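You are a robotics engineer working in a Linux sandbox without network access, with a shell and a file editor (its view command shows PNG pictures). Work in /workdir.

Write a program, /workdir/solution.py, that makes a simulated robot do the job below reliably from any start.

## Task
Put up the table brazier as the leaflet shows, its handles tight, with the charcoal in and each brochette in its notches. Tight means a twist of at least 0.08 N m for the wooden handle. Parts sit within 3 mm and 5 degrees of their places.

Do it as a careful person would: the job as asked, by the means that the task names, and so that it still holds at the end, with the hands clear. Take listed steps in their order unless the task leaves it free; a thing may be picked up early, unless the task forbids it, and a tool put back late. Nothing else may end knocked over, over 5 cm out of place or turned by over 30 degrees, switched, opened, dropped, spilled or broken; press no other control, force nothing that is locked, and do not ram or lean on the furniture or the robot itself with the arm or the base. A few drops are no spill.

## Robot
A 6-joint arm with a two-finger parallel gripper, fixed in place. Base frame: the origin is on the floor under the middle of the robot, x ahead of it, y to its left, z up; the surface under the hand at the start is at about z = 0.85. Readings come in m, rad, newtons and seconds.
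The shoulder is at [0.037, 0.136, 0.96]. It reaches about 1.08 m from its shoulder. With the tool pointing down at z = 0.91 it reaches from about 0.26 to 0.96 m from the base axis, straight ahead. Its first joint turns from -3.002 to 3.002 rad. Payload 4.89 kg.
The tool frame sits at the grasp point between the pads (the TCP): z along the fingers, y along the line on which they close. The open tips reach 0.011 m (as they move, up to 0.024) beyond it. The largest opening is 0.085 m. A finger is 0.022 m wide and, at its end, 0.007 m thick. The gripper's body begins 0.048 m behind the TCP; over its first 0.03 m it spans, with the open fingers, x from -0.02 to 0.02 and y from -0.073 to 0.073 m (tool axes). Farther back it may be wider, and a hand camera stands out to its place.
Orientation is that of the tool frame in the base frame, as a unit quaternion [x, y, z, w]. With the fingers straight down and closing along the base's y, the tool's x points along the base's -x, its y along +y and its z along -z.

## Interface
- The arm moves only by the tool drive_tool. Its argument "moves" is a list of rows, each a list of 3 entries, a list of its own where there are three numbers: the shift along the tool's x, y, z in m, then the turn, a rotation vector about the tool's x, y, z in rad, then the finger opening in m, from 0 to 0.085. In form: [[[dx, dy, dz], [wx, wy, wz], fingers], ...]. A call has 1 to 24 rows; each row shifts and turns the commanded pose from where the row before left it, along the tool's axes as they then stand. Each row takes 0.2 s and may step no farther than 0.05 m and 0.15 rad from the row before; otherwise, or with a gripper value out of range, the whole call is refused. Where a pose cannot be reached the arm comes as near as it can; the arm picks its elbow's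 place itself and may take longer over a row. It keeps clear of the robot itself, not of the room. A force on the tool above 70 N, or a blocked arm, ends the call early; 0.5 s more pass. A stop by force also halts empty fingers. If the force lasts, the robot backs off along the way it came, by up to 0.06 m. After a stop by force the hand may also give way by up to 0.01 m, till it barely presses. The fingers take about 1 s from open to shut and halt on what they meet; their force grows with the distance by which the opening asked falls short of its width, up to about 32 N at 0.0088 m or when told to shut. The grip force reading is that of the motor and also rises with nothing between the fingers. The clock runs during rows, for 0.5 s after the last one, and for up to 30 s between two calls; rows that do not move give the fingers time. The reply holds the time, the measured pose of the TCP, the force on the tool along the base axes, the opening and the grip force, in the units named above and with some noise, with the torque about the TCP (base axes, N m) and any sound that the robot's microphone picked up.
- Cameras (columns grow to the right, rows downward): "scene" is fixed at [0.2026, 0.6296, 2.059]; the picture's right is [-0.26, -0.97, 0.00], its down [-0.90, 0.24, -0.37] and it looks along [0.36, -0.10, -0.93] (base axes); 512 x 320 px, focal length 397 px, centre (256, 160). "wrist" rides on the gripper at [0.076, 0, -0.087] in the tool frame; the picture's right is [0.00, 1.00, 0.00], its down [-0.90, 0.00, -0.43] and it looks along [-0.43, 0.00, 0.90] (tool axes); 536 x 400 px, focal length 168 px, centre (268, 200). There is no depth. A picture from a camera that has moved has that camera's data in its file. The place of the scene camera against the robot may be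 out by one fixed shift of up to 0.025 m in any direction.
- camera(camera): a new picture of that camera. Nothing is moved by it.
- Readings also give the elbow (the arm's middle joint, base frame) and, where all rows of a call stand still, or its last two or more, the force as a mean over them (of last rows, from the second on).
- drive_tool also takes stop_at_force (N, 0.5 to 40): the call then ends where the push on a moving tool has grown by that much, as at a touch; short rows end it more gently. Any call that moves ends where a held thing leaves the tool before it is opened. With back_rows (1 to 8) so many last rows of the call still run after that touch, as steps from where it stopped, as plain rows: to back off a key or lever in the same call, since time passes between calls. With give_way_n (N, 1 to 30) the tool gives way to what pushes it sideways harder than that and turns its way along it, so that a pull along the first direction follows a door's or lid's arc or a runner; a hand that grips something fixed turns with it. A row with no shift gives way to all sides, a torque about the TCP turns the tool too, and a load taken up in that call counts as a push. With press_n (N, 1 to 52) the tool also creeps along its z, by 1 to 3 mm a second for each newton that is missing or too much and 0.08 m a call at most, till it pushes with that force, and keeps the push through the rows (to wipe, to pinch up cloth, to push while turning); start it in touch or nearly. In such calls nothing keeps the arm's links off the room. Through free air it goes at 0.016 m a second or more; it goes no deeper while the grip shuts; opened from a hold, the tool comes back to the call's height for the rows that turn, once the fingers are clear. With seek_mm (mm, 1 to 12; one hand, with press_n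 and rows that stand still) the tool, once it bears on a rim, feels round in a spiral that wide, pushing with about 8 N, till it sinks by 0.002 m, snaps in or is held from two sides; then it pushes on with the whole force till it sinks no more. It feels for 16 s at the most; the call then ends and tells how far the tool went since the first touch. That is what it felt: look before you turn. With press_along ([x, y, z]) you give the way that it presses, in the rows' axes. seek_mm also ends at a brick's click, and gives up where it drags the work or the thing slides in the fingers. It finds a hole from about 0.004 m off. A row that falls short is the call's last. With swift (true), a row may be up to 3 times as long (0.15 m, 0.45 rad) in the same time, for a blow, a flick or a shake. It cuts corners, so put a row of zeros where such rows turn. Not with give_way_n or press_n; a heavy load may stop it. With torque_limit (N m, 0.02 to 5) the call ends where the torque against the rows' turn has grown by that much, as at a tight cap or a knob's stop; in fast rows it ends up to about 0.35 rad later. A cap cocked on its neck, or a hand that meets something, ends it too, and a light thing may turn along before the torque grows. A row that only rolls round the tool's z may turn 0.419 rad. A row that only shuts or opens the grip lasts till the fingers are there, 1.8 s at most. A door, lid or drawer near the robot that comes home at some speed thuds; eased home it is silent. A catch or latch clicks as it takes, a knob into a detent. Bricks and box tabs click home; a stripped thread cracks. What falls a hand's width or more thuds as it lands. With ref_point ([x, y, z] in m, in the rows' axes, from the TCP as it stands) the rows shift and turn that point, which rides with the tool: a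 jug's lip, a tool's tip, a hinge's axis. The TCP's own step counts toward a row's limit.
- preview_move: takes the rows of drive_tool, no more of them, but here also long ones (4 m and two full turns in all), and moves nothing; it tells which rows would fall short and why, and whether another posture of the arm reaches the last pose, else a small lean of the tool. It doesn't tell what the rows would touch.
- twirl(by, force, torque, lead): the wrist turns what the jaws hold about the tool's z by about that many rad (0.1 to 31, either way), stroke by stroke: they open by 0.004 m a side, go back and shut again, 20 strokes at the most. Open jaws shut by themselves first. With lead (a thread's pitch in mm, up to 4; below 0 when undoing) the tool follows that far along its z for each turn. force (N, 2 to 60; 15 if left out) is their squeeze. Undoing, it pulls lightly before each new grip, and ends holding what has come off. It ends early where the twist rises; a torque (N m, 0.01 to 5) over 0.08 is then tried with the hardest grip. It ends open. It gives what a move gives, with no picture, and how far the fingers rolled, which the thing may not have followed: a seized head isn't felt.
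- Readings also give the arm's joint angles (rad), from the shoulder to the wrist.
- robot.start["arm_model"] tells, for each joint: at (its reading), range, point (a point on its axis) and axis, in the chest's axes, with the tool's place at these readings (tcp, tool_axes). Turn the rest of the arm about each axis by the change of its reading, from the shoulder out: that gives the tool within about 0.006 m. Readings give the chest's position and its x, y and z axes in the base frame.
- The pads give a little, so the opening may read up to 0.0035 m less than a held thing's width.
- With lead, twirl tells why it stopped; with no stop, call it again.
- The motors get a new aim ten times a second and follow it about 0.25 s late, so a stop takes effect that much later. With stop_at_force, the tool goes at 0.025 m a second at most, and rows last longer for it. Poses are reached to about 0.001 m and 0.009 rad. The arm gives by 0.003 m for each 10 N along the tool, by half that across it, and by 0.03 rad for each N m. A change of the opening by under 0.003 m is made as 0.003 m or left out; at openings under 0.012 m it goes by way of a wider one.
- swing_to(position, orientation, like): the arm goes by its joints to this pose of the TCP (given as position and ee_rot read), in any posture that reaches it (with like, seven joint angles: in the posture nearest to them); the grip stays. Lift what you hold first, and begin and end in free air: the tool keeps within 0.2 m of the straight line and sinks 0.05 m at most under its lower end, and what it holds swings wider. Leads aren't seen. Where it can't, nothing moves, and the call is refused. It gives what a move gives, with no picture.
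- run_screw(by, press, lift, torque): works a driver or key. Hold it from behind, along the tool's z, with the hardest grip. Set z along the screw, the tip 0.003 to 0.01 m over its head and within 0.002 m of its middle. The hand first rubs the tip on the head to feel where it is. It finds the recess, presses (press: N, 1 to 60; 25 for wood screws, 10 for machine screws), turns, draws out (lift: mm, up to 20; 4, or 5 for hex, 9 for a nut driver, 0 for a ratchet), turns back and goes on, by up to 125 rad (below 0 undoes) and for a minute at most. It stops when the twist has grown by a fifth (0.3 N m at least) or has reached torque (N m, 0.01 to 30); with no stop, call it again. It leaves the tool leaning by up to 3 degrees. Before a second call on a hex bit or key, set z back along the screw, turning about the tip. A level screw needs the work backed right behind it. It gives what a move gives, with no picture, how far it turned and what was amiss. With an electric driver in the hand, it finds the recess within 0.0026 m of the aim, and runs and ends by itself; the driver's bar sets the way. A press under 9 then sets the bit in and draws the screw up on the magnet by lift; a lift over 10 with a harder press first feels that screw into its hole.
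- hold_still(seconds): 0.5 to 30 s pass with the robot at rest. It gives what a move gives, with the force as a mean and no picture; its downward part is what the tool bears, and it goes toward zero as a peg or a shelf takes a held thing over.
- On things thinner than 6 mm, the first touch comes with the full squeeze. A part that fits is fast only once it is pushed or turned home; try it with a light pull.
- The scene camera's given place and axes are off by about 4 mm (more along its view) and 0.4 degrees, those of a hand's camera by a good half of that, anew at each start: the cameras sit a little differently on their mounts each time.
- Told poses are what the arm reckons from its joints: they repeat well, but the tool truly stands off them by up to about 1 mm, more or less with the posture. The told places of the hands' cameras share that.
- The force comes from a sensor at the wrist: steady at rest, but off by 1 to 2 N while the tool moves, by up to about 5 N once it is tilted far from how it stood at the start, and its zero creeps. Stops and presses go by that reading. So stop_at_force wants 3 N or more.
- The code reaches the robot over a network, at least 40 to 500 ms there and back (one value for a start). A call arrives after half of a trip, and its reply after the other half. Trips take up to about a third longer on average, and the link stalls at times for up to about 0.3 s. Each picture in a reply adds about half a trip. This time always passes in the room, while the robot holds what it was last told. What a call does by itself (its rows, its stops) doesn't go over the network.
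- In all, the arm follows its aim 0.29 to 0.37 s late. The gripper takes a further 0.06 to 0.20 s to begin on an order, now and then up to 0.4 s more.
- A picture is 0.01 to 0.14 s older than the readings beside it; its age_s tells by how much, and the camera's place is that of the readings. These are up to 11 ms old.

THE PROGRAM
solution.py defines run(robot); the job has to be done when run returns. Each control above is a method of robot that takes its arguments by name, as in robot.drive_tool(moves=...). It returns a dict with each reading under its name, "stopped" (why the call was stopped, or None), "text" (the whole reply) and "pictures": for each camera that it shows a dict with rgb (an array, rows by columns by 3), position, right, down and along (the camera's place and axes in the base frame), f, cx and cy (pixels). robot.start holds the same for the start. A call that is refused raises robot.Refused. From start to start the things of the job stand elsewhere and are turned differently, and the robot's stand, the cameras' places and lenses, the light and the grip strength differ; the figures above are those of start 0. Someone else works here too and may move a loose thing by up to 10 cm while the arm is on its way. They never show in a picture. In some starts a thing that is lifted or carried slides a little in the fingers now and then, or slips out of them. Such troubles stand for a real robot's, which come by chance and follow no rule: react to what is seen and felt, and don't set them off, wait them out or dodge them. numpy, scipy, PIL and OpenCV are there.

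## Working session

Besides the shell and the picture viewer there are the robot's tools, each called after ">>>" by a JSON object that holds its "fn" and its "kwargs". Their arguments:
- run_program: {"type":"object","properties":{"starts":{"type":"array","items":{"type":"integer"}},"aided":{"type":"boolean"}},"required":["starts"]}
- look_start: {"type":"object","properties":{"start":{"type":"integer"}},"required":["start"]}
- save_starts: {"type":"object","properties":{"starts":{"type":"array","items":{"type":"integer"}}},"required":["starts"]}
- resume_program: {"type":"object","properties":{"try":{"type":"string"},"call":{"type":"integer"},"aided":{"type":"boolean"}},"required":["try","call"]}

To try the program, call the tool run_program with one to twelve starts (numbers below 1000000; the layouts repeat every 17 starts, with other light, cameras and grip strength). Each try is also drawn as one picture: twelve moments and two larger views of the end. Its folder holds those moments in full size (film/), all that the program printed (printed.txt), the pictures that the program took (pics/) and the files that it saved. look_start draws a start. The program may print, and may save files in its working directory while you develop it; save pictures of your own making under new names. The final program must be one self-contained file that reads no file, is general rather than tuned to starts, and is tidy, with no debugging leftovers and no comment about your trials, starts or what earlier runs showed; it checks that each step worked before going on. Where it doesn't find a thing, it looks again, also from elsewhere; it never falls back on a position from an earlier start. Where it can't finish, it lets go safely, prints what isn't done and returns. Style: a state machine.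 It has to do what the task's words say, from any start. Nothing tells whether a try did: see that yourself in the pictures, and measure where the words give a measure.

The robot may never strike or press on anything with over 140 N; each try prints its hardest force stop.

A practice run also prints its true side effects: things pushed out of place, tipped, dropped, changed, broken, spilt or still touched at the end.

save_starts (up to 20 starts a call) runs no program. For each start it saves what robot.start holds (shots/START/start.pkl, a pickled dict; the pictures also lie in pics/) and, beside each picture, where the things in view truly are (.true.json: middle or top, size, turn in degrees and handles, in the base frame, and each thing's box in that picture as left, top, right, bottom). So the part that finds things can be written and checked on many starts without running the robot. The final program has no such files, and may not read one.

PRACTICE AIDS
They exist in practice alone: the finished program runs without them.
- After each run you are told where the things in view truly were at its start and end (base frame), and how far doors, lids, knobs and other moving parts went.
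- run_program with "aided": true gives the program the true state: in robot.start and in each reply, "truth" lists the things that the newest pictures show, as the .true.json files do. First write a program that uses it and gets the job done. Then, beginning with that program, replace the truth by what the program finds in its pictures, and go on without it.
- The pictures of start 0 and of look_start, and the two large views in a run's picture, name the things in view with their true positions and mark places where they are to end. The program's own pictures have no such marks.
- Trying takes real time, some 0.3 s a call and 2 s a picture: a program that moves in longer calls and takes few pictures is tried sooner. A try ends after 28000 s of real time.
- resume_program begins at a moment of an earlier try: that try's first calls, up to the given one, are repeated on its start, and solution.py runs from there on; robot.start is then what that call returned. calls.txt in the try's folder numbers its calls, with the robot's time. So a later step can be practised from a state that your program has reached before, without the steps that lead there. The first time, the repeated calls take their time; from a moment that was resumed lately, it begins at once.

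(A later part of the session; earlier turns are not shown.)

>>> {"fn": "run_program", "kwargs": {"starts": [84,85,86,87,88,89,90,91,92,93,94,95]}}

```text
start 84: the program ran to its end; ended at 1670 s after 681 calls; force stops 0; side effects: none; picture: runs/037_start84/film.png
truly, at the start (base frame, m): brazier frame middle [0.742, 0.365, 0.898], turned -90.0 degrees; ash pan middle [0.721, 0.844, 0.869], turned 50.0 degrees; fire grate middle [0.742, 0.665, 0.873], turned 0.0 degrees; charcoal briquette middle [0.642, 0.515, 0.872], turned -90.0 degrees; charcoal briquette middle [0.648, 0.469, 0.872], turned -97.0 degrees; charcoal briquette middle [0.574, 0.252, 0.86], turned 67.0 degrees; charcoal briquette middle [0.636, 0.391, 0.872], turned 141.0 degrees; charcoal briquette middle [0.581, 0.343, 0.86], turned 97.0 degrees; charcoal briquette middle [0.631, 0.278, 0.872], turned -91.0 degrees; end plate middle [0.674, 0.572, 0.892], turned 0.0 degrees; notched side middle [0.843, 0.485, 0.892], turned -90.0 degrees; end plate middle [0.674, 0.156, 0.892], turned 0.0 degrees; notched side middle [0.843, 0.245, 0.892], turned -90.0 degrees; kefta brochette middle [0.765, 0.113, 0.878], turned -90.0 degrees; chicken brochette middle [0.765, 0.035, 0.878], turned -90.0 degrees; pepper brochette middle [0.766, -0.043, 0.878], turned -90.0 degrees
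truly, at the end (base frame, m): brazier frame middle [0.742, 0.365, 0.898], turned -90.0 degrees; ash pan middle [0.741, 0.364, 0.9], turned 90.0 degrees; fire grate middle [0.742, 0.366, 0.919], turned 90.0 degrees; charcoal briquette middle [0.719, 0.366, 0.922], turned 170.0 degrees; charcoal briquette middle [0.765, 0.434, 0.922], turned -39.0 degrees; charcoal briquette middle [0.718, 0.434, 0.922], turned 82.0 degrees; charcoal briquette middle [0.765, 0.366, 0.922], turned 115.0 degrees; charcoal briquette middle [0.719, 0.298, 0.922], turned 94.0 degrees; charcoal briquette middle [0.766, 0.298, 0.922], turned -109.0 degrees; end plate middle [0.742, 0.481, 0.922], turned 0.0 degrees; notched side middle [0.691, 0.365, 0.922], turned -90.0 degrees; end plate middle [0.742, 0.251, 0.922], turned 0.0 degrees; notched side middle [0.791, 0.366, 0.922], turned -90.0 degrees; kefta brochette middle [0.721, 0.28, 0.947], turned -90.0 degrees; chicken brochette middle [0.72, 0.314, 0.947], turned -90.0 degrees; pepper brochette middle [0.718, 0.348, 0.947], turned -90.0 degrees
pick: the arm did not get through (stopped in row 7: the held thing left the tool; the commanded pose is now the measured one)
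the brazier is put up

start 85: the program ran to its end; ended at 2515 s after 906 calls; force stops 0; side effects: none; picture: runs/037_start85/film.png
truly, at the start (base frame, m): brazier frame middle [0.642, 0.365, 0.898], turned -90.0 degrees; ash pan middle [0.581, 0.821, 0.87], turned -162.0 degrees; fire grate middle [0.642, 0.665, 0.873], turned 0.0 degrees; charcoal briquette middle [0.528, 0.518, 0.872], turned 165.0 degrees; charcoal briquette middle [0.504, 0.455, 0.86], turned -61.0 degrees; charcoal briquette middle [0.462, 0.309, 0.86], turned 17.0 degrees; charcoal briquette middle [0.494, 0.256, 0.86], turned -150.0 degrees; charcoal briquette middle [0.557, 0.348, 0.872], turned 170.0 degrees; charcoal briquette middle [0.447, 0.36, 0.86], turned 160.0 degrees; end plate middle [0.574, 0.572, 0.892], turned 0.0 degrees; notched side middle [0.743, 0.485, 0.892], turned -90.0 degrees; end plate middle [0.574, 0.156, 0.892], turned 0.0 degrees; notched side middle [0.743, 0.245, 0.892], turned -90.0 degrees; kefta brochette middle [0.665, 0.113, 0.878], turned -90.0 degrees; chicken brochette middle [0.665, 0.035, 0.878], turned -90.0 degrees; pepper brochette middle [0.666, -0.043, 0.878], turned -90.0 degrees
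truly, at the end (base frame, m): brazier frame middle [0.642, 0.365, 0.898], turned -90.0 degrees; ash pan middle [0.643, 0.364, 0.9], turned -90.0 degrees; fire grate middle [0.642, 0.365, 0.919], turned 90.0 degrees; charcoal briquette middle [0.666, 0.433, 0.922], turned 108.0 degrees; charcoal briquette middle [0.666, 0.365, 0.922], turned -58.0 degrees; charcoal briquette middle [0.619, 0.365, 0.922], turned -46.0 degrees; charcoal briquette middle [0.618, 0.297, 0.922], turned -134.0 degrees; charcoal briquette middle [0.666, 0.297, 0.922], turned -172.0 degrees; charcoal briquette middle [0.619, 0.433, 0.922], turned 157.0 degrees; end plate middle [0.642, 0.481, 0.922], turned 0.0 degrees; notched side middle [0.693, 0.365, 0.922], turned -90.0 degrees; end plate middle [0.642, 0.25, 0.922], turned 0.0 degrees; notched side middle [0.592, 0.365, 0.922], turned -90.0 degrees; kefta brochette middle [0.62, 0.281, 0.947], turned -90.0 degrees; chicken brochette middle [0.622, 0.315, 0.947], turned -91.0 degrees; pepper brochette middle [0.62, 0.348, 0.947], turned -91.0 degrees
set: the arm did not get through (stopped in row 6: the held thing left the tool; the commanded pose is now the measured one)
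examine: the ash pan is not where it was
pick: the arm did not get through (stopped in row 7: the held thing left the tool; the commanded pose is now the measured one)
set: the notched side does not go into its place
examine: the notched side is not where it was
carry: the arm did not get through (stopped in row 4: the held thing left the tool; the commanded pose is now the measured one)
carry: the arm did not get through (stopped in row 5: the held thing left the tool; the commanded pose is now the measured one)
the brazier is put up

start 86: the program ran to its end; ended at 1699 s after 668 calls; force stops 0; side effects: none; picture: runs/037_start86/film.png
truly, at the start (base frame, m): brazier frame middle [0.642, 0.365, 0.898], turned -90.0 degrees; ash pan middle [0.585, 0.86, 0.868], turned 36.0 degrees; fire grate middle [0.592, 0.673, 0.873], turned 19.0 degrees; charcoal briquette middle [0.775, 0.417, 0.866], turned 170.0 degrees; charcoal briquette middle [0.477, 0.468, 0.86], turned -135.0 degrees; charcoal briquette middle [0.483, 0.294, 0.86], turned -95.0 degrees; charcoal briquette middle [0.551, 0.381, 0.872], turned 127.0 degrees; charcoal briquette middle [0.542, 0.275, 0.872], turned -90.0 degrees; charcoal briquette middle [0.507, 0.212, 0.865], turned -77.0 degrees; end plate middle [0.574, 0.572, 0.892], turned 0.0 degrees; notched side middle [0.743, 0.485, 0.892], turned -90.0 degrees; end plate middle [0.574, 0.156, 0.892], turned 0.0 degrees; notched side middle [0.743, 0.245, 0.892], turned -90.0 degrees; kefta brochette middle [0.665, 0.113, 0.878], turned -90.0 degrees; chicken brochette middle [0.665, 0.035, 0.878], turned -90.0 degrees; pepper brochette middle [0.666, -0.043, 0.878], turned -90.0 degrees
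truly, at the end (base frame, m): brazier frame middle [0.642, 0.365, 0.898], turned -90.0 degrees; ash pan middle [0.642, 0.366, 0.9], turned 90.0 degrees; fire grate middle [0.641, 0.366, 0.919], turned 90.0 degrees; charcoal briquette middle [0.619, 0.366, 0.922], turned 173.0 degrees; charcoal briquette middle [0.664, 0.434, 0.922], turned -135.0 degrees; charcoal briquette middle [0.617, 0.298, 0.922], turned -98.0 degrees; charcoal briquette middle [0.665, 0.366, 0.922], turned 111.0 degrees; charcoal briquette middle [0.665, 0.298, 0.922], turned -89.0 degrees; charcoal briquette middle [0.617, 0.434, 0.922], turned -47.0 degrees; end plate middle [0.642, 0.481, 0.922], turned 0.0 degrees; notched side middle [0.691, 0.365, 0.922], turned -90.0 degrees; end plate middle [0.642, 0.249, 0.922], turned 0.0 degrees; notched side middle [0.591, 0.365, 0.922], turned -90.0 degrees; kefta brochette middle [0.619, 0.281, 0.947], turned -90.0 degrees; chicken brochette middle [0.62, 0.314, 0.947], turned -90.0 degrees; pepper brochette middle [0.62, 0.383, 0.947], turned -90.0 degrees
pick: the pepper brochette has been moved
the brazier is put up

start 87: the program ran to its end; ended at 1769 s after 726 calls; force stops 0; side effects: none; picture: runs/037_start87/film.png
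truly, at the start (base frame, m): brazier frame middle [0.692, 0.415, 0.898], turned -90.0 degrees; ash pan middle [0.613, 0.887, 0.87], turned 114.0 degrees; fire grate middle [0.692, 0.715, 0.873], turned 0.0 degrees; charcoal briquette middle [0.555, 0.572, 0.864], turned 89.0 degrees; charcoal briquette middle [0.542, 0.456, 0.86], turned -28.0 degrees; charcoal briquette middle [0.498, 0.309, 0.86], turned -178.0 degrees; charcoal briquette middle [0.505, 0.354, 0.86], turned -14.0 degrees; charcoal briquette middle [0.578, 0.288, 0.872], turned 122.0 degrees; charcoal briquette middle [0.54, 0.399, 0.86], turned -173.0 degrees; end plate middle [0.624, 0.622, 0.892], turned 0.0 degrees; notched side middle [0.793, 0.535, 0.892], turned -90.0 degrees; end plate middle [0.624, 0.206, 0.892], turned 0.0 degrees; notched side middle [0.793, 0.295, 0.892], turned -90.0 degrees; kefta brochette middle [0.715, 0.163, 0.878], turned -90.0 degrees; chicken brochette middle [0.715, 0.085, 0.878], turned -90.0 degrees; pepper brochette middle [0.715, 0.007, 0.878], turned -90.0 degrees
truly, at the end (base frame, m): brazier frame middle [0.692, 0.415, 0.898], turned -90.0 degrees; ash pan middle [0.691, 0.415, 0.9], turned 90.0 degrees; fire grate middle [0.692, 0.416, 0.919], turned 90.0 degrees; charcoal briquette middle [0.67, 0.415, 0.922], turned -34.0 degrees; charcoal briquette middle [0.716, 0.484, 0.922], turned 2.0 degrees; charcoal briquette middle [0.669, 0.348, 0.922], turned 136.0 degrees; charcoal briquette middle [0.669, 0.484, 0.922], turned -17.0 degrees; charcoal briquette middle [0.714, 0.347, 0.922], turned 126.0 degrees; charcoal briquette middle [0.715, 0.416, 0.922], turned 173.0 degrees; end plate middle [0.692, 0.531, 0.922], turned 0.0 degrees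; notched side middle [0.642, 0.415, 0.922], turned -90.0 degrees; end plate middle [0.691, 0.299, 0.922], turned 0.0 degrees; notched side middle [0.742, 0.415, 0.922], turned -90.0 degrees; kefta brochette middle [0.67, 0.329, 0.947], turned -90.0 degrees; chicken brochette middle [0.67, 0.363, 0.947], turned -90.0 degrees; pepper brochette middle [0.671, 0.397, 0.947], turned -90.0 degrees
pick: the briquette has been moved
examine: the briquette is not where it was
the brazier is put up

start 88: the program ran to its end; ended at 2087 s after 732 calls; force stops 0; side effects: none; picture: runs/037_start88/film.png
truly, at the start (base frame, m): brazier frame middle [0.742, 0.365, 0.898], turned -90.0 degrees; ash pan middle [0.671, 0.777, 0.87], turned 174.0 degrees; fire grate middle [0.742, 0.665, 0.873], turned 0.0 degrees; charcoal briquette middle [0.595, 0.531, 0.864], turned 89.0 degrees; charcoal briquette middle [0.572, 0.437, 0.86], turned 60.0 degrees; charcoal briquette middle [0.552, 0.314, 0.86], turned -15.0 degrees; charcoal briquette middle [0.581, 0.251, 0.86], turned 102.0 degrees; charcoal briquette middle [0.648, 0.368, 0.872], turned 141.0 degrees; charcoal briquette middle [0.591, 0.386, 0.86], turned -142.0 degrees; end plate middle [0.674, 0.572, 0.892], turned 0.0 degrees; notched side middle [0.843, 0.485, 0.892], turned -90.0 degrees; end plate middle [0.674, 0.156, 0.892], turned 0.0 degrees; notched side middle [0.843, 0.245, 0.892], turned -90.0 degrees; kefta brochette middle [0.765, 0.113, 0.878], turned -90.0 degrees; chicken brochette middle [0.765, 0.035, 0.878], turned -90.0 degrees; pepper brochette middle [0.766, -0.043, 0.878], turned -90.0 degrees
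truly, at the end (base frame, m): brazier frame middle [0.741, 0.365, 0.898], turned -90.0 degrees; ash pan middle [0.742, 0.365, 0.9], turned -90.0 degrees; fire grate middle [0.741, 0.366, 0.919], turned 90.0 degrees; charcoal briquette middle [0.718, 0.434, 0.922], turned -13.0 degrees; charcoal briquette middle [0.765, 0.434, 0.922], turned 46.0 degrees; charcoal briquette middle [0.718, 0.366, 0.922], turned -30.0 degrees; charcoal briquette middle [0.717, 0.298, 0.922], turned 103.0 degrees; charcoal briquette middle [0.765, 0.298, 0.922], turned 141.0 degrees; charcoal briquette middle [0.764, 0.365, 0.922], turned -159.0 degrees; end plate middle [0.742, 0.481, 0.922], turned 0.0 degrees; notched side middle [0.691, 0.365, 0.922], turned -90.0 degrees; end plate middle [0.741, 0.251, 0.922], turned 0.0 degrees; notched side middle [0.792, 0.365, 0.922], turned -90.0 degrees; kefta brochette middle [0.72, 0.28, 0.947], turned -90.0 degrees; chicken brochette middle [0.72, 0.314, 0.947], turned -90.0 degrees; pepper brochette middle [0.72, 0.348, 0.947], turned -90.0 degrees
carry: the arm did not get through (stopped in row 7: the held thing left the tool; the commanded pose is now the measured one)
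carry: the arm did not get through (stopped in row 16: the held thing left the tool; the commanded pose is now the measured one)
the brazier is put up

start 89: the program ran to its end; ended at 1723 s after 651 calls; force stops 0; side effects: none; picture: runs/037_start89/film.png
truly, at the start (base frame, m): brazier frame middle [0.792, 0.365, 0.898], turned -90.0 degrees; ash pan middle [0.734, 0.83, 0.87], turned -167.0 degrees; fire grate middle [0.702, 0.674, 0.873], turned 7.0 degrees; charcoal briquette middle [0.691, 0.529, 0.872], turned 95.0 degrees; charcoal briquette middle [0.653, 0.465, 0.864], turned 90.0 degrees; charcoal briquette middle [0.657, 0.395, 0.865], turned 145.0 degrees; charcoal briquette middle [0.704, 0.213, 0.872], turned 32.0 degrees; charcoal briquette middle [0.598, 0.231, 0.86], turned -160.0 degrees; charcoal briquette middle [0.637, 0.289, 0.86], turned 131.0 degrees; end plate middle [0.724, 0.572, 0.892], turned 0.0 degrees; notched side middle [0.893, 0.485, 0.892], turned -90.0 degrees; end plate middle [0.724, 0.156, 0.892], turned 0.0 degrees; notched side middle [0.893, 0.245, 0.892], turned -90.0 degrees; kefta brochette middle [0.815, 0.113, 0.878], turned -90.0 degrees; chicken brochette middle [0.815, 0.035, 0.878], turned -90.0 degrees; pepper brochette middle [0.816, -0.043, 0.878], turned -90.0 degrees
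truly, at the end (base frame, m): brazier frame middle [0.791, 0.365, 0.898], turned -90.0 degrees; ash pan middle [0.792, 0.364, 0.9], turned -90.0 degrees; fire grate middle [0.792, 0.365, 0.919], turned 90.0 degrees; charcoal briquette middle [0.815, 0.433, 0.922], turned 33.0 degrees; charcoal briquette middle [0.769, 0.433, 0.922], turned 2.0 degrees; charcoal briquette middle [0.815, 0.365, 0.922], turned 151.0 degrees; charcoal briquette middle [0.815, 0.297, 0.922], turned -28.0 degrees; charcoal briquette middle [0.768, 0.365, 0.922], turned -175.0 degrees; charcoal briquette middle [0.768, 0.297, 0.922], turned 134.0 degrees; end plate middle [0.791, 0.481, 0.922], turned 0.0 degrees; notched side middle [0.741, 0.366, 0.922], turned -90.0 degrees; end plate middle [0.792, 0.25, 0.922], turned 0.0 degrees; notched side middle [0.842, 0.364, 0.922], turned -90.0 degrees; kefta brochette middle [0.771, 0.281, 0.947], turned -90.0 degrees; chicken brochette middle [0.769, 0.314, 0.947], turned -90.0 degrees; pepper brochette middle [0.77, 0.348, 0.947], turned -90.0 degrees
the brazier is put up

start 90: the program ran to its end; ended at 1690 s after 658 calls; force stops 0; side effects: none; picture: runs/037_start90/film.png
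truly, at the start (base frame, m): brazier frame middle [0.692, 0.315, 0.898], turned -90.0 degrees; ash pan middle [0.675, 0.816, 0.867], turned 26.0 degrees; fire grate middle [0.692, 0.615, 0.873], turned 0.0 degrees; charcoal briquette middle [0.588, 0.481, 0.872], turned 72.0 degrees; charcoal briquette middle [0.592, 0.405, 0.872], turned -90.0 degrees; charcoal briquette middle [0.514, 0.305, 0.86], turned 84.0 degrees; charcoal briquette middle [0.513, 0.172, 0.86], turned -46.0 degrees; charcoal briquette middle [0.551, 0.181, 0.864], turned -88.0 degrees; charcoal briquette middle [0.604, 0.335, 0.872], turned -18.0 degrees; end plate middle [0.624, 0.522, 0.892], turned 0.0 degrees; notched side middle [0.793, 0.435, 0.892], turned -90.0 degrees; end plate middle [0.624, 0.106, 0.892], turned 0.0 degrees; notched side middle [0.793, 0.195, 0.892], turned -90.0 degrees; kefta brochette middle [0.715, 0.063, 0.878], turned -90.0 degrees; chicken brochette middle [0.715, -0.015, 0.878], turned -90.0 degrees; pepper brochette middle [0.715, -0.093, 0.878], turned -90.0 degrees
truly, at the end (base frame, m): brazier frame middle [0.692, 0.315, 0.898], turned -90.0 degrees; ash pan middle [0.692, 0.313, 0.9], turned 90.0 degrees; fire grate middle [0.693, 0.315, 0.919], turned 90.0 degrees; charcoal briquette middle [0.717, 0.383, 0.922], turned 13.0 degrees; charcoal briquette middle [0.717, 0.315, 0.922], turned -119.0 degrees; charcoal briquette middle [0.67, 0.247, 0.922], turned 86.0 degrees; charcoal briquette middle [0.67, 0.315, 0.922], turned -49.0 degrees; charcoal briquette middle [0.671, 0.383, 0.922], turned 55.0 degrees; charcoal briquette middle [0.716, 0.247, 0.922], turned -19.0 degrees; end plate middle [0.692, 0.43, 0.922], turned 0.0 degrees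; notched side middle [0.642, 0.316, 0.922], turned -90.0 degrees; end plate middle [0.692, 0.2, 0.922], turned 0.0 degrees; notched side middle [0.743, 0.315, 0.922], turned -90.0 degrees; kefta brochette middle [0.671, 0.23, 0.947], turned -90.0 degrees; chicken brochette middle [0.671, 0.264, 0.947], turned -90.0 degrees; pepper brochette middle [0.67, 0.299, 0.947], turned -90.0 degrees
the brazier is put up

start 91: the program ran to its end; ended at 1721 s after 702 calls; force stops 0; side effects: none; picture: runs/037_start91/film.png
truly, at the start (base frame, m): brazier frame middle [0.592, 0.315, 0.898], turned -90.0 degrees; ash pan middle [0.58, 0.783, 0.87], turned 115.0 degrees; fire grate middle [0.525, 0.598, 0.873], turned 171.0 degrees; charcoal briquette middle [0.739, 0.582, 0.864], turned 84.0 degrees; charcoal briquette middle [0.413, 0.42, 0.86], turned 172.0 degrees; charcoal briquette middle [0.488, 0.255, 0.872], turned 18.0 degrees; charcoal briquette middle [0.41, 0.168, 0.86], turned -147.0 degrees; charcoal briquette middle [0.409, 0.343, 0.86], turned -105.0 degrees; charcoal briquette middle [0.436, 0.24, 0.86], turned 102.0 degrees; end plate middle [0.524, 0.522, 0.892], turned 0.0 degrees; notched side middle [0.693, 0.435, 0.892], turned -90.0 degrees; end plate middle [0.524, 0.106, 0.892], turned 0.0 degrees; notched side middle [0.693, 0.195, 0.892], turned -90.0 degrees; kefta brochette middle [0.615, 0.063, 0.878], turned -90.0 degrees; chicken brochette middle [0.615, -0.015, 0.878], turned -90.0 degrees; pepper brochette middle [0.615, -0.093, 0.878], turned -90.0 degrees
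truly, at the end (base frame, m): brazier frame middle [0.591, 0.315, 0.898], turned -90.0 degrees; ash pan middle [0.591, 0.316, 0.9], turned 90.0 degrees; fire grate middle [0.591, 0.315, 0.919], turned -90.0 degrees; charcoal briquette middle [0.569, 0.383, 0.922], turned -119.0 degrees; charcoal briquette middle [0.615, 0.383, 0.922], turned 172.0 degrees; charcoal briquette middle [0.615, 0.247, 0.922], turned 24.0 degrees; charcoal briquette middle [0.567, 0.246, 0.922], turned -132.0 degrees; charcoal briquette middle [0.568, 0.315, 0.922], turned -135.0 degrees; charcoal briquette middle [0.615, 0.315, 0.922], turned 85.0 degrees; end plate middle [0.591, 0.429, 0.922], turned 0.0 degrees; notched side middle [0.641, 0.314, 0.922], turned -90.0 degrees; end plate middle [0.592, 0.199, 0.922], turned 0.0 degrees; notched side middle [0.541, 0.316, 0.922], turned 90.0 degrees; kefta brochette middle [0.57, 0.23, 0.947], turned -90.0 degrees; chicken brochette middle [0.57, 0.263, 0.947], turned -90.0 degrees; pepper brochette middle [0.569, 0.297, 0.947], turned -90.0 degrees
pick: the chicken brochette has been moved
the brazier is put up

start 92: the program ran to its end; ended at 1751 s after 885 calls; force stops 0; side effects: none; picture: runs/037_start92/film.png
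truly, at the start (base frame, m): brazier frame middle [0.692, 0.365, 0.898], turned -90.0 degrees; ash pan middle [0.661, 0.836, 0.87], turned 146.0 degrees; fire grate middle [0.692, 0.665, 0.873], turned 0.0 degrees; charcoal briquette middle [0.598, 0.195, 0.872], turned 69.0 degrees; charcoal briquette middle [0.529, 0.449, 0.86], turned -4.0 degrees; charcoal briquette middle [0.557, 0.393, 0.865], turned -123.0 degrees; charcoal briquette middle [0.526, 0.314, 0.86], turned -80.0 degrees; charcoal briquette middle [0.605, 0.336, 0.872], turned 85.0 degrees; charcoal briquette middle [0.545, 0.241, 0.86], turned 56.0 degrees; end plate middle [0.624, 0.572, 0.892], turned 0.0 degrees; notched side middle [0.793, 0.485, 0.892], turned -90.0 degrees; end plate middle [0.624, 0.156, 0.892], turned 0.0 degrees; notched side middle [0.793, 0.245, 0.892], turned -90.0 degrees; kefta brochette middle [0.715, 0.113, 0.878], turned -90.0 degrees; chicken brochette middle [0.715, 0.035, 0.878], turned -90.0 degrees; pepper brochette middle [0.716, -0.043, 0.878], turned -90.0 degrees
truly, at the end (base frame, m): brazier frame middle [0.692, 0.365, 0.898], turned -90.0 degrees; ash pan middle [0.692, 0.365, 0.9], turned 90.0 degrees; fire grate middle [0.692, 0.365, 0.919], turned 90.0 degrees; charcoal briquette middle [0.714, 0.296, 0.943], turned -175.0 degrees; charcoal briquette middle [0.529, 0.449, 0.86], turned -4.0 degrees; charcoal briquette middle [0.556, 0.392, 0.865], turned -123.0 degrees; charcoal briquette middle [0.526, 0.314, 0.86], turned -80.0 degrees; charcoal briquette middle [0.715, 0.296, 0.922], turned 166.0 degrees; charcoal briquette middle [0.545, 0.241, 0.86], turned 56.0 degrees; end plate middle [0.624, 0.573, 0.892], turned 0.0 degrees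; notched side middle [0.793, 0.485, 0.892], turned -90.0 degrees; end plate middle [0.624, 0.157, 0.892], turned 0.0 degrees; notched side middle [0.793, 0.245, 0.892], turned -90.0 degrees; kefta brochette middle [0.715, 0.113, 0.878], turned -90.0 degrees; chicken brochette middle [0.716, 0.035, 0.878], turned -90.0 degrees; pepper brochette middle [0.716, -0.043, 0.878], turned -90.0 degrees
pick: the grate has been moved
examine: the grate is not where it was
check: the briquette is gone from its place
check: the briquette is gone from its place
check: the briquette is gone from its place
pick: the briquette has been moved
check: the briquette is gone from its place
set: the briquette does not go into its place
set: the briquette does not go into its place
set: the briquette does not go into its place
set: the briquette does not go into its place
set: the briquette does not go into its place
set: the briquette does not go into its place
set: the briquette does not go into its place
set: the briquette does not go into its place
set: the briquette does not go into its place
set: the briquette does not go into its place
not done: briquette, briquette, briquette, briquette, briquette, briquette, end plate, end plate, notched side, notched side, handle, handle, kefta brochette, chicken brochette, pepper brochette, pepper brochette, chicken brochette, kefta brochette

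start 93: the program ran to its end; ended at 1765 s after 674 calls; force stops 0; side effects: none; picture: runs/037_start93/film.png
truly, at the start (base frame, m): brazier frame middle [0.592, 0.465, 0.898], turned -90.0 degrees; ash pan middle [0.532, 0.911, 0.87], turned -6.0 degrees; fire grate middle [0.514, 0.767, 0.873], turned -179.0 degrees; charcoal briquette middle [0.483, 0.631, 0.872], turned 48.0 degrees; charcoal briquette middle [0.415, 0.581, 0.86], turned 89.0 degrees; charcoal briquette middle [0.411, 0.412, 0.86], turned -130.0 degrees; charcoal briquette middle [0.492, 0.461, 0.872], turned -9.0 degrees; charcoal briquette middle [0.411, 0.357, 0.86], turned 41.0 degrees; charcoal briquette middle [0.496, 0.386, 0.872], turned 104.0 degrees; end plate middle [0.524, 0.672, 0.892], turned 0.0 degrees; notched side middle [0.693, 0.585, 0.892], turned -90.0 degrees; end plate middle [0.524, 0.256, 0.892], turned 0.0 degrees; notched side middle [0.693, 0.345, 0.892], turned -90.0 degrees; kefta brochette middle [0.615, 0.213, 0.878], turned -90.0 degrees; chicken brochette middle [0.615, 0.135, 0.878], turned -90.0 degrees; pepper brochette middle [0.615, 0.057, 0.878], turned -90.0 degrees
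truly, at the end (base frame, m): brazier frame middle [0.592, 0.465, 0.898], turned -90.0 degrees; ash pan middle [0.592, 0.465, 0.9], turned -90.0 degrees; fire grate middle [0.591, 0.465, 0.919], turned -90.0 degrees; charcoal briquette middle [0.614, 0.533, 0.922], turned -1.0 degrees; charcoal briquette middle [0.567, 0.534, 0.922], turned 73.0 degrees; charcoal briquette middle [0.568, 0.396, 0.922], turned -145.0 degrees; charcoal briquette middle [0.615, 0.466, 0.922], turned -40.0 degrees; charcoal briquette middle [0.568, 0.465, 0.922], turned 8.0 degrees; charcoal briquette middle [0.615, 0.396, 0.922], turned 137.0 degrees; end plate middle [0.591, 0.581, 0.922], turned 0.0 degrees; notched side middle [0.642, 0.465, 0.922], turned -90.0 degrees; end plate middle [0.591, 0.35, 0.922], turned 0.0 degrees; notched side middle [0.541, 0.465, 0.922], turned -90.0 degrees; kefta brochette middle [0.57, 0.38, 0.947], turned -90.0 degrees; chicken brochette middle [0.569, 0.414, 0.947], turned -90.0 degrees; pepper brochette middle [0.57, 0.448, 0.947], turned -90.0 degrees
the brazier is put up

start 94: the program ran to its end; ended at 1971 s after 734 calls; force stops 0; side effects: none; picture: runs/037_start94/film.png
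truly, at the start (base frame, m): brazier frame middle [0.742, 0.365, 0.898], turned -90.0 degrees; ash pan middle [0.687, 0.849, 0.869], turned -57.0 degrees; fire grate middle [0.714, 0.674, 0.873], turned -178.0 degrees; charcoal briquette middle [0.649, 0.5, 0.872], turned 169.0 degrees; charcoal briquette middle [0.642, 0.455, 0.872], turned -90.0 degrees; charcoal briquette middle [0.603, 0.377, 0.864], turned -89.0 degrees; charcoal briquette middle [0.546, 0.39, 0.86], turned 2.0 degrees; charcoal briquette middle [0.557, 0.298, 0.86], turned 103.0 degrees; charcoal briquette middle [0.566, 0.224, 0.86], turned 133.0 degrees; end plate middle [0.674, 0.572, 0.892], turned 0.0 degrees; notched side middle [0.843, 0.485, 0.892], turned -90.0 degrees; end plate middle [0.674, 0.156, 0.892], turned 0.0 degrees; notched side middle [0.843, 0.245, 0.892], turned -90.0 degrees; kefta brochette middle [0.765, 0.113, 0.878], turned -90.0 degrees; chicken brochette middle [0.765, 0.035, 0.878], turned -90.0 degrees; pepper brochette middle [0.766, -0.043, 0.878], turned -90.0 degrees
truly, at the end (base frame, m): brazier frame middle [0.742, 0.365, 0.898], turned -90.0 degrees; ash pan middle [0.742, 0.365, 0.9], turned -90.0 degrees; fire grate middle [0.742, 0.364, 0.919], turned -90.0 degrees; charcoal briquette middle [0.766, 0.364, 0.922], turned 169.0 degrees; charcoal briquette middle [0.765, 0.297, 0.922], turned -135.0 degrees; charcoal briquette middle [0.718, 0.432, 0.922], turned 163.0 degrees; charcoal briquette middle [0.765, 0.432, 0.922], turned -11.0 degrees; charcoal briquette middle [0.718, 0.296, 0.922], turned 100.0 degrees; charcoal briquette middle [0.718, 0.365, 0.922], turned 120.0 degrees; end plate middle [0.742, 0.481, 0.922], turned 0.0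 degrees; notched side middle [0.692, 0.366, 0.922], turned -90.0 degrees; end plate middle [0.742, 0.25, 0.922], turned 0.0 degrees; notched side middle [0.792, 0.365, 0.922], turned -90.0 degrees; kefta brochette middle [0.72, 0.281, 0.947], turned -90.0 degrees; chicken brochette middle [0.721, 0.416, 0.947], turned -90.0 degrees; pepper brochette middle [0.72, 0.348, 0.947], turned -90.0 degrees
pick: the handle has been moved
pick: the handle has been moved
pick: the chicken brochette has been moved
the brazier is put up

start 95: the program ran to its end; ended at 1946 s after 698 calls; force stops 0; side effects: none; picture: runs/037_start95/film.png
truly, at the start (base frame, m): brazier frame middle [0.692, 0.365, 0.898], turned -90.0 degrees; ash pan middle [0.697, 0.864, 0.868], turned 98.0 degrees; fire grate middle [0.652, 0.667, 0.873], turned -3.0 degrees; charcoal briquette middle [0.559, 0.521, 0.866], turned -48.0 degrees; charcoal briquette middle [0.592, 0.455, 0.872], turned -90.0 degrees; charcoal briquette middle [0.544, 0.21, 0.864], turned -86.0 degrees; charcoal briquette middle [0.516, 0.309, 0.86], turned -158.0 degrees; charcoal briquette middle [0.495, 0.213, 0.86], turned -64.0 degrees; charcoal briquette middle [0.542, 0.372, 0.86], turned -81.0 degrees; end plate middle [0.624, 0.572, 0.892], turned 0.0 degrees; notched side middle [0.793, 0.485, 0.892], turned -90.0 degrees; end plate middle [0.624, 0.156, 0.892], turned 0.0 degrees; notched side middle [0.793, 0.245, 0.892], turned -90.0 degrees; kefta brochette middle [0.715, 0.113, 0.878], turned -90.0 degrees; chicken brochette middle [0.715, 0.035, 0.878], turned -90.0 degrees; pepper brochette middle [0.715, -0.043, 0.878], turned -90.0 degrees
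truly, at the end (base frame, m): brazier frame middle [0.692, 0.365, 0.898], turned -90.0 degrees; ash pan middle [0.692, 0.365, 0.9], turned 90.0 degrees; fire grate middle [0.693, 0.364, 0.919], turned 90.0 degrees; charcoal briquette middle [0.669, 0.366, 0.922], turned -45.0 degrees; charcoal briquette middle [0.716, 0.365, 0.922], turned -120.0 degrees; charcoal briquette middle [0.67, 0.433, 0.922], turned 23.0 degrees; charcoal briquette middle [0.716, 0.433, 0.922], turned -146.0 degrees; charcoal briquette middle [0.669, 0.296, 0.922], turned -66.0 degrees; charcoal briquette middle [0.717, 0.297, 0.922], turned -81.0 degrees; end plate middle [0.692, 0.479, 0.922], turned 0.0 degrees; notched side middle [0.642, 0.365, 0.922], turned -90.0 degrees; end plate middle [0.692, 0.251, 0.922], turned 0.0 degrees; notched side middle [0.743, 0.365, 0.922], turned -90.0 degrees; kefta brochette middle [0.671, 0.28, 0.947], turned -90.0 degrees; chicken brochette middle [0.67, 0.313, 0.947], turned -90.0 degrees; pepper brochette middle [0.67, 0.348, 0.947], turned -90.0 degrees
pick: the ash pan has been moved
the brazier is put up
```

```bash
cd /workdir; ls runs/037_start92/ runs/037_start92/pics | head -20; ls runs/037_start92/pics | wc -l; grep camera runs/037_start92/calls.txt | awk '{printf "%s ",$1}' | head -c 900; cat src/40_kinds.py
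```

```text
runs/037_start92/:
calls.txt
film
film.png
pics
printed.txt
solution.py

runs/037_start92/pics:
000_scene.json
000_scene.png
000_wrist.json
000_wrist.png
001_scene.json
001_scene.png
004_wrist.json
004_wrist.png
006_wrist.json
006_wrist.png
009_wrist.json
414
1 3 5 7 9 11 13 15 23 25 27 29 31 33 35 37 39 41 44 46 50 55 59 69 71 74 80 84 91 93 96 98 101 103 105 107 110 114 116 118 120 122 124 128 132 137 145 147 150 153 157 161 164 171 173 176 178 181 183 185 187 189 191 194 198 200 208 210 212 214 217 219 221 223 225 227 230 235 237 248 250 252 255 258 260 262 264 266 268 270 272 276 278 280 282 285 287 293 295 304 306 309 313 317 319 321 323 326 329 333 337 341 349 357 365 373 376 387 390 393 399 403 411 420 427 436 439 447 449 452 456 460 467 475 483 492 495 502 504 508 513 516 524 533 540 546 548 555 557 560 564 567 576 583 592 599 602 610 612 615 620 623 630 639 645 651 654 664 666 669 674 678 686 695 701 710 713 724 726 730 736 740 747 755 762 770 772 782 784 787 793 797 806 813 820 828 831 839 841 844 849 853 860 867 874 

# ---------------------------------------------------------------- kinds of parts

# Colours as ranges of log(red / green), log(blue / green) and log(green), each less that of the table.
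ANY = (-9, 9)
STEEL = ((-0.15, 0.08), (-0.07, 0.22), ANY)
SOOT = ((-0.08, 0.08), (-0.07, 0.14), (-9, -0.5))
RUST = ((0.13, 0.34), (-0.3, 0.02), (-9, -0.45))
ENAMEL = ((-9, -0.06), (-0.45, 0.05), ANY)
WOOD = ((0.17, 0.4), (-0.62, -0.22), ANY)
MINCE = ((0.35, 9), (-0.2, 0.05), ANY)
POULTRY = ((0.0, 0.37), (-9, -0.43), (-0.55, 9))
PEPPER = ((-9, -0.22), (-9, -0.33), ANY)

LYING = turn(EY, 90 * DEG)
TOP_TO_ROBOT = turn(EY, -90 * DEG)
ALONGSIDE = turn(EZ, 90 * DEG)
FLAT = turn(EX, 90 * DEG)
UPENDED = shift(z=60 * MM) @ DOWNWARD  # of a plate

# The tool's pose against the part when it holds it, and when it has come up to it. These differ
# only where the part is pinched askew and tips up as it is lifted; tip is then that turn.
# Spare is the height by which the fingertips may stay short and still get a firm bite.
Grasp = collections.namedtuple("Grasp", "tool reach width cost tip spare", defaults=(None, np.inf))


@dataclasses.dataclass(eq=False)
class Kind:
    """What is known about one kind of part."""

    name: str
    count: int
    shape: Shape
    paint: list                 # points in it, each lot with the colour that shows there
    attitudes: list             # ways in which it may be found lying or standing
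    awry: list                  # and ways in which it may lean on other things
    twins: list                 # turns that leave it looking the same
    grasps: list
    homes: tuple = ()           # its holders on the board
    rivals: tuple = ()          # small moves that a fit to its edges may fail to make
    rests: tuple = ()           # lists of places to set it down for a new grip, the handiest list first
    spills: tuple = ()          # more such lists, of places where it is only left to fall flat
    round: bool = False
    credit: float = 1.0         # how much a match of its edges means; long straight ones match by chance
    squeeze: float = WIDE_OPEN  # by how much less than its width the fingers are asked to open
    snag: float = 11 * MM       # stopped this far above its seat, it has caught on something
    leeway: float = 2.4 * MM    # how far off its seat it may be left


def attitudes(rest, period=0, step=1):
    return [turn(EZ, yaw * DEG) @ rest for yaw in np.arange(0, max(period, step), step)]


def tilted(rest, step, pitches, rolls=(0,)):
    return [at for pitch, roll in itertools.product(pitches, rolls)
            for at in attitudes(turn(EY, pitch * DEG) @ turn(EX, roll * DEG) @ rest, 360, step)]


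def pinches(bite, width, leans, cost=0.0, spare=np.inf):
    """Grasps whose lowest fingertip corner stands at the bite's origin. The fingers come down the bite's
    z and close along its y; they lean about that line, with the camera on either side."""
    tip = fingertip(width)
    for lean in leans:
        for side, half_turn in itertools.product((1, -1) if lean else (1,), spins(2)):
            angle = side * lean * DEG
            corner = carry(turn(EY, angle), (-side * PAD_HALF_WIDTH, 0, 0))
            tool = shift(-corner[0] * 0.7 * min(lean / 30, 1), 0, -corner[2]) @ turn(EY, angle) @ shift(z=-tip)
            yield Grasp(bite @ tool @ half_turn, bite @ tool @ half_turn, width, cost + lean / 30, spare=spare)


def spot(x, y, z, yaw=0):
    """A pose from millimetres and degrees."""
    return shift(x * MM, y * MM, z * MM) @ turn(EZ, yaw * DEG)


def from_above(x, y, z):
    return spot(x, y, z) @ DOWNWARD


def from_side(z, depth):
    """A bite square to the axis of a round part, reaching past that axis by the depth."""
    return shift(z=z * MM) @ inverse(LYING) @ from_above(0, 0, -depth)


def on_table(shape, attitude, gap=0.0):
    """Places on the table in front of the board."""
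    height = gap - BOARD_THICKNESS - carry(attitude, shape.corners)[:, 2].min()
    return [shift(x * MM, y * MM, height) @ attitude for x in range(-290, -160, 40) for y in range(-440, 441, 40)]


def pan_grasps():
    for x in (0, -20, 20, -40, 40):
        yield from pinches(from_above(x, 41, 5.5), 3 * MM, (0, 10, 20, 30, 40), abs(x) / 40)
    for y in (0, -20, 20):
        yield from pinches(from_above(103.5, y, 5.5) @ turn(EZ, 90 * DEG), 3 * MM, (0, 15, 30, 40), 3 + abs(y) / 40)


def grate_grasps():
    yield from pinches(from_above(0, 0, 10.5), 4 * MM, (0, 10, 20, 30, 40))


def briquette_grasps():
    yield from pinches(from_above(0, 0, -3.5), 28 * MM, (0, 10, 20, 32, 45, 58))
    yield from pinches(from_above(0, 0, 2.5), 28 * MM, (0, 15), 2.5)
    yield from pinches(from_above(0, 0, -7), 28 * MM, (35, 45, 55), 2)
    for z, (depth, cost) in itertools.product((0, 5), ((6, 1), (3, 2.5))):
        yield from pinches(from_side(z, depth), 28 * MM, (0, 8, 15, 22, 30), cost + z / 4)
    for depth, cost in ((6, 2), (0, 2.5), (-4, 3.5)):
        yield from pinches(from_side(0, depth) @ ALONGSIDE, 21 * MM, (0, 15, 30, 45), cost)
    for yaw, width in ((10, 30.5), (22, 32.5), (35, 33), (50, 32.5), (62, 30.5)):
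        for side in (1, -1):
            yield from pinches(from_side(0, 8) @ turn(EZ, side * yaw * DEG), width * MM, (0, 11, 22, 34, 46), 5)


def plate_grasps(offsets):
    """By the faces if it stands or leans. A plate that lies about flat is taken by its edges, or, if its
    top edge juts out over that of the board, scooped up with one finger under it."""
    for x in offsets:
        cost, lying = abs(x) / 30, shift(x * MM, 0, 30 * MM) @ inverse(FLAT)
        yield from pinches(from_above(x, 0, 42), 3 * MM, (0, 10, 20, 30, 40), cost)
        yield from pinches(from_above(x, 0, 50), 3 * MM, (0, 20), cost + 4)
        yield from pinches(UPENDED @ from_above(x, 0, 48), 3 * MM, (0, 20), cost)
        for roll, depth in itertools.product(np.array((0, -5, 5, -10, 10, -16, 16)) * DEG, (2.2, 1.1, 0) * (abs(x) < 40)):
            bite = lying @ turn(EX, roll) @ from_above(0, 0, -depth - 30 * abs(math.sin(roll)))
            width = round(60 * math.cos(roll) + 3 * abs(math.sin(roll))) * MM
            yield from pinches(bite, width, (0,), cost + 12 * abs(roll) + 2 * (2.2 - depth), (depth - 0.8) * MM)
    top, tip = np.array([0, 0, 60 * MM]), turn(EX, -35 * DEG)
    for grasp in pinches(from_above(0, 0, 52.5), 3 * MM, (0,)):
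        reach = pose(top - carry(tip, top) + carry(tip, 6.1 * MM * EY) - 1 * MM * EZ) @ tip @ grasp.tool
        yield Grasp(grasp.tool, reach, 3 * MM, 0, tip)


def handle_grasps():
    yield from pinches(from_above(0, 0, -2), 30 * MM, (0, 3, 6, 35, 45, 55))
    yield from pinches(DOWNWARD @ from_above(0, 0, -15), 30 * MM, (35, 45, 55), 2)
    for z, (depth, cost) in itertools.product((6, 12, 18, 0, -4), ((7, 1), (4, 2), (2.2, 4))):
        yield from pinches(from_side(z, depth), 30 * MM, (0, 15, 30), cost + abs(z - 6) / 6)
    for depth, cost in ((7, 3), (1.5, 3.5)):
        yield from pinches(from_side(-3, depth) @ ALONGSIDE, 46 * MM, (0, 15, 30), cost)


def brochette_grasps():
    for z, cost in ((-75, 0), (-86, 0.3), (-98, 0.8)):
        for depth, extra in ((7.5, 0), (4, 0.7)):
            yield from pinches(from_side(z, depth), 12 * MM, (0, 15, 30), cost + extra)


def brochette_kind(name, shape, colour):
    paint = [(box((0,), (0,), range(-34, 35, 17)), colour), (box((0,), (0,), (-104, -86, -68)), WOOD)]
    rack = tuple(spot(45.5, -252 - 39 * k, 16) @ LYING for k in range(6))
    rivals = [turn(spin[:3, 0], 9 * DEG) for spin in spins(4)] + [shift(z=z * MM) for z in (-12, 12)]
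    return Kind(name, 2, shape, paint, attitudes(LYING, 360, 3), tilted(LYING, 4, range(-60, 61, 10)), spins(24),
                list(brochette_grasps()), homes=rack, rivals=tuple(rivals), rests=(on_table(shape, LYING),),
                round=True, squeeze=4 * MM, leeway=1.8 * MM)


def plate_kind(name, shape, holders, offsets):
    end = shape.corners[:, 0].max() / MM
    paint = [(box(np.linspace(8 - end, end - 8, 6), (0,), (10, 36, 48)), ENAMEL)]
    standing_or_flat = attitudes(HOME, 180, 3) + attitudes(FLAT, 360, 4)
    awry = tilted(HOME, 660 // end, np.arange(-3, 4) * min(900 / end, 14), (15, 35, 55, 72, 90)) + attitudes(LYING, 360, 8)
    rivals = [shift(x * MM) for x in (-38, -19, 19, 38)] + [turn(EX, lean * DEG) for lean in (-3.5, 3.5)] + [UPENDED]
    jutting = [spot(-78, y, 1.5, -90) @ FLAT for y in range(-400, 401, 40)]
    spills = [on_table(shape, ALONGSIDE @ turn(EX, roll * DEG), 3 * MM) for roll in (90, 78, 102, 45, -45, 135, -135)]
    return Kind(name, 2, shape, paint, standing_or_flat, awry, spins(2), list(plate_grasps(offsets)), homes=tuple(holders),
                rivals=tuple(rivals), rests=(jutting,), spills=tuple(spills), credit=0.8, squeeze=6 * MM, snag=16 * MM)


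TRAY_AWRY = tilted(HOME, 5, (0, 8, 16), (-20, 0, 20))
ASH_PAN = Kind("ash pan", 1, PAN, [(box((-85, -40, 0, 40, 85), (-25, 25), (3,)), STEEL)],
               attitudes(HOME, 180, 3), TRAY_AWRY, spins(2), list(pan_grasps()),
               rivals=tuple(pose(3 * MM * spin[:3, 0]) for spin in spins(4)), rests=(on_table(PAN, ALONGSIDE),),
               leeway=1.5 * MM)
FIRE_GRATE = Kind("grate", 1, GRATE, [(box((-100, -68, -34, 0, 34, 68, 100), (-39, 0, 39), (4,)), RUST)],
                  attitudes(HOME, 180, 3), TRAY_AWRY, spins(2), list(grate_grasps()),
                  rests=(on_table(GRATE, ALONGSIDE),), leeway=1.2 * MM)
CHARCOAL = Kind("briquette", 6, BRIQUETTE, [(box((-6, 6), (-6, 6), (-4, 4)), SOOT)],
                attitudes(HOME) + attitudes(LYING, 180, 15), tilted(HOME, 20, (0, 30, 60, 90)),
                spins(24) + [spin @ DOWNWARD for spin in spins(24)], list(briquette_grasps()),
                rests=(on_table(BRIQUETTE, HOME), on_table(BRIQUETTE, TOP_TO_ROBOT)),
                round=True, squeeze=4.5 * MM, snag=2.2 * MM)
END = plate_kind("end plate", END_PLATE, [spot(-68, y, 0) for y in (-208, 208)], (0, -15, 15))
NOTCHED_SIDE = plate_kind("notched side", SIDE, [spot(100.5, y, 0, 90) for y in (-120, 120)], (0, -34, 34, -68, 68))
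KNOB = Kind("handle", 2, HANDLE, [(box((-5, 5), (-5, 5), (-18, 12)), WOOD)],
            [HOME, DOWNWARD] + attitudes(LYING, 360, 12), tilted(LYING, 15, (-90, -55, -25, 0, 25, 55, 90)),
            spins(24), list(handle_grasps()), rests=(on_table(HANDLE, HOME), on_table(HANDLE, TOP_TO_ROBOT)), round=True)
KEFTA = brochette_kind("kefta brochette", SAUSAGE, MINCE)
CHICKEN = brochette_kind("chicken brochette", CUBES, POULTRY)
PEPPERS = brochette_kind("pepper brochette", CUBES, PEPPER)
BROCHETTES = (KEFTA, PEPPERS, CHICKEN)
KINDS = (NOTCHED_SIDE, END, *BROCHETTES, FIRE_GRATE, ASH_PAN, CHARCOAL, KNOB)

# The leaflet's steps: a kind of part and its seat in the frame's axes.
Step = collections.namedtuple("Step", "kind seat")
STEPS = ([Step(ASH_PAN, spot(0, 0, 0, 90)), Step(FIRE_GRATE, spot(0, 0, 16, 90))]
         + [Step(CHARCOAL, spot(-y, x, 30.5)) for x, y in RINGS]
         + [Step(END, spot(0, y, 0)) for y in (115.5, -115.5)]
         + [Step(NOTCHED_SIDE, spot(x, 0, 0, 90)) for x in (50.5, -50.5)]
         + [Step(KNOB, spot(0, y, 26)) for y in (160, -160)]
         + [Step(kind, spot(0, y, 55.3) @ LYING)
            for kind, y in zip((KEFTA, CHICKEN, PEPPERS, PEPPERS, CHICKEN, KEFTA), NOTCHES)])
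FIRST_BROCHETTE = len(STEPS) - len(NOTCHES)


class Part(Thing):
    """A loose part; step is the number of the step that it has been set in place for, if any."""

    def __init__(self, kind, at):
        super().__init__(kind.shape, at)
        self.kind = kind
        self.step = None
        self.setbacks = 0

    def tilt(self, place):
        """The angle between the part's axis and that of a place."""
        return min(angle_between((self.pose @ twin)[:3, 2], place[:3, 2]) for twin in self.kind.twins)

    def misfit(self, place):
        """By how far and by what angle the part is off a place, whichever way round it may sit."""
        distance = norm(self.middle - carry(place, self.shape.middle))
        if self.kind.round:
            return distance, self.tilt(place)
        return distance, min(norm(between(self.pose @ twin, place)[3:]) for twin in self.kind.twins)
```

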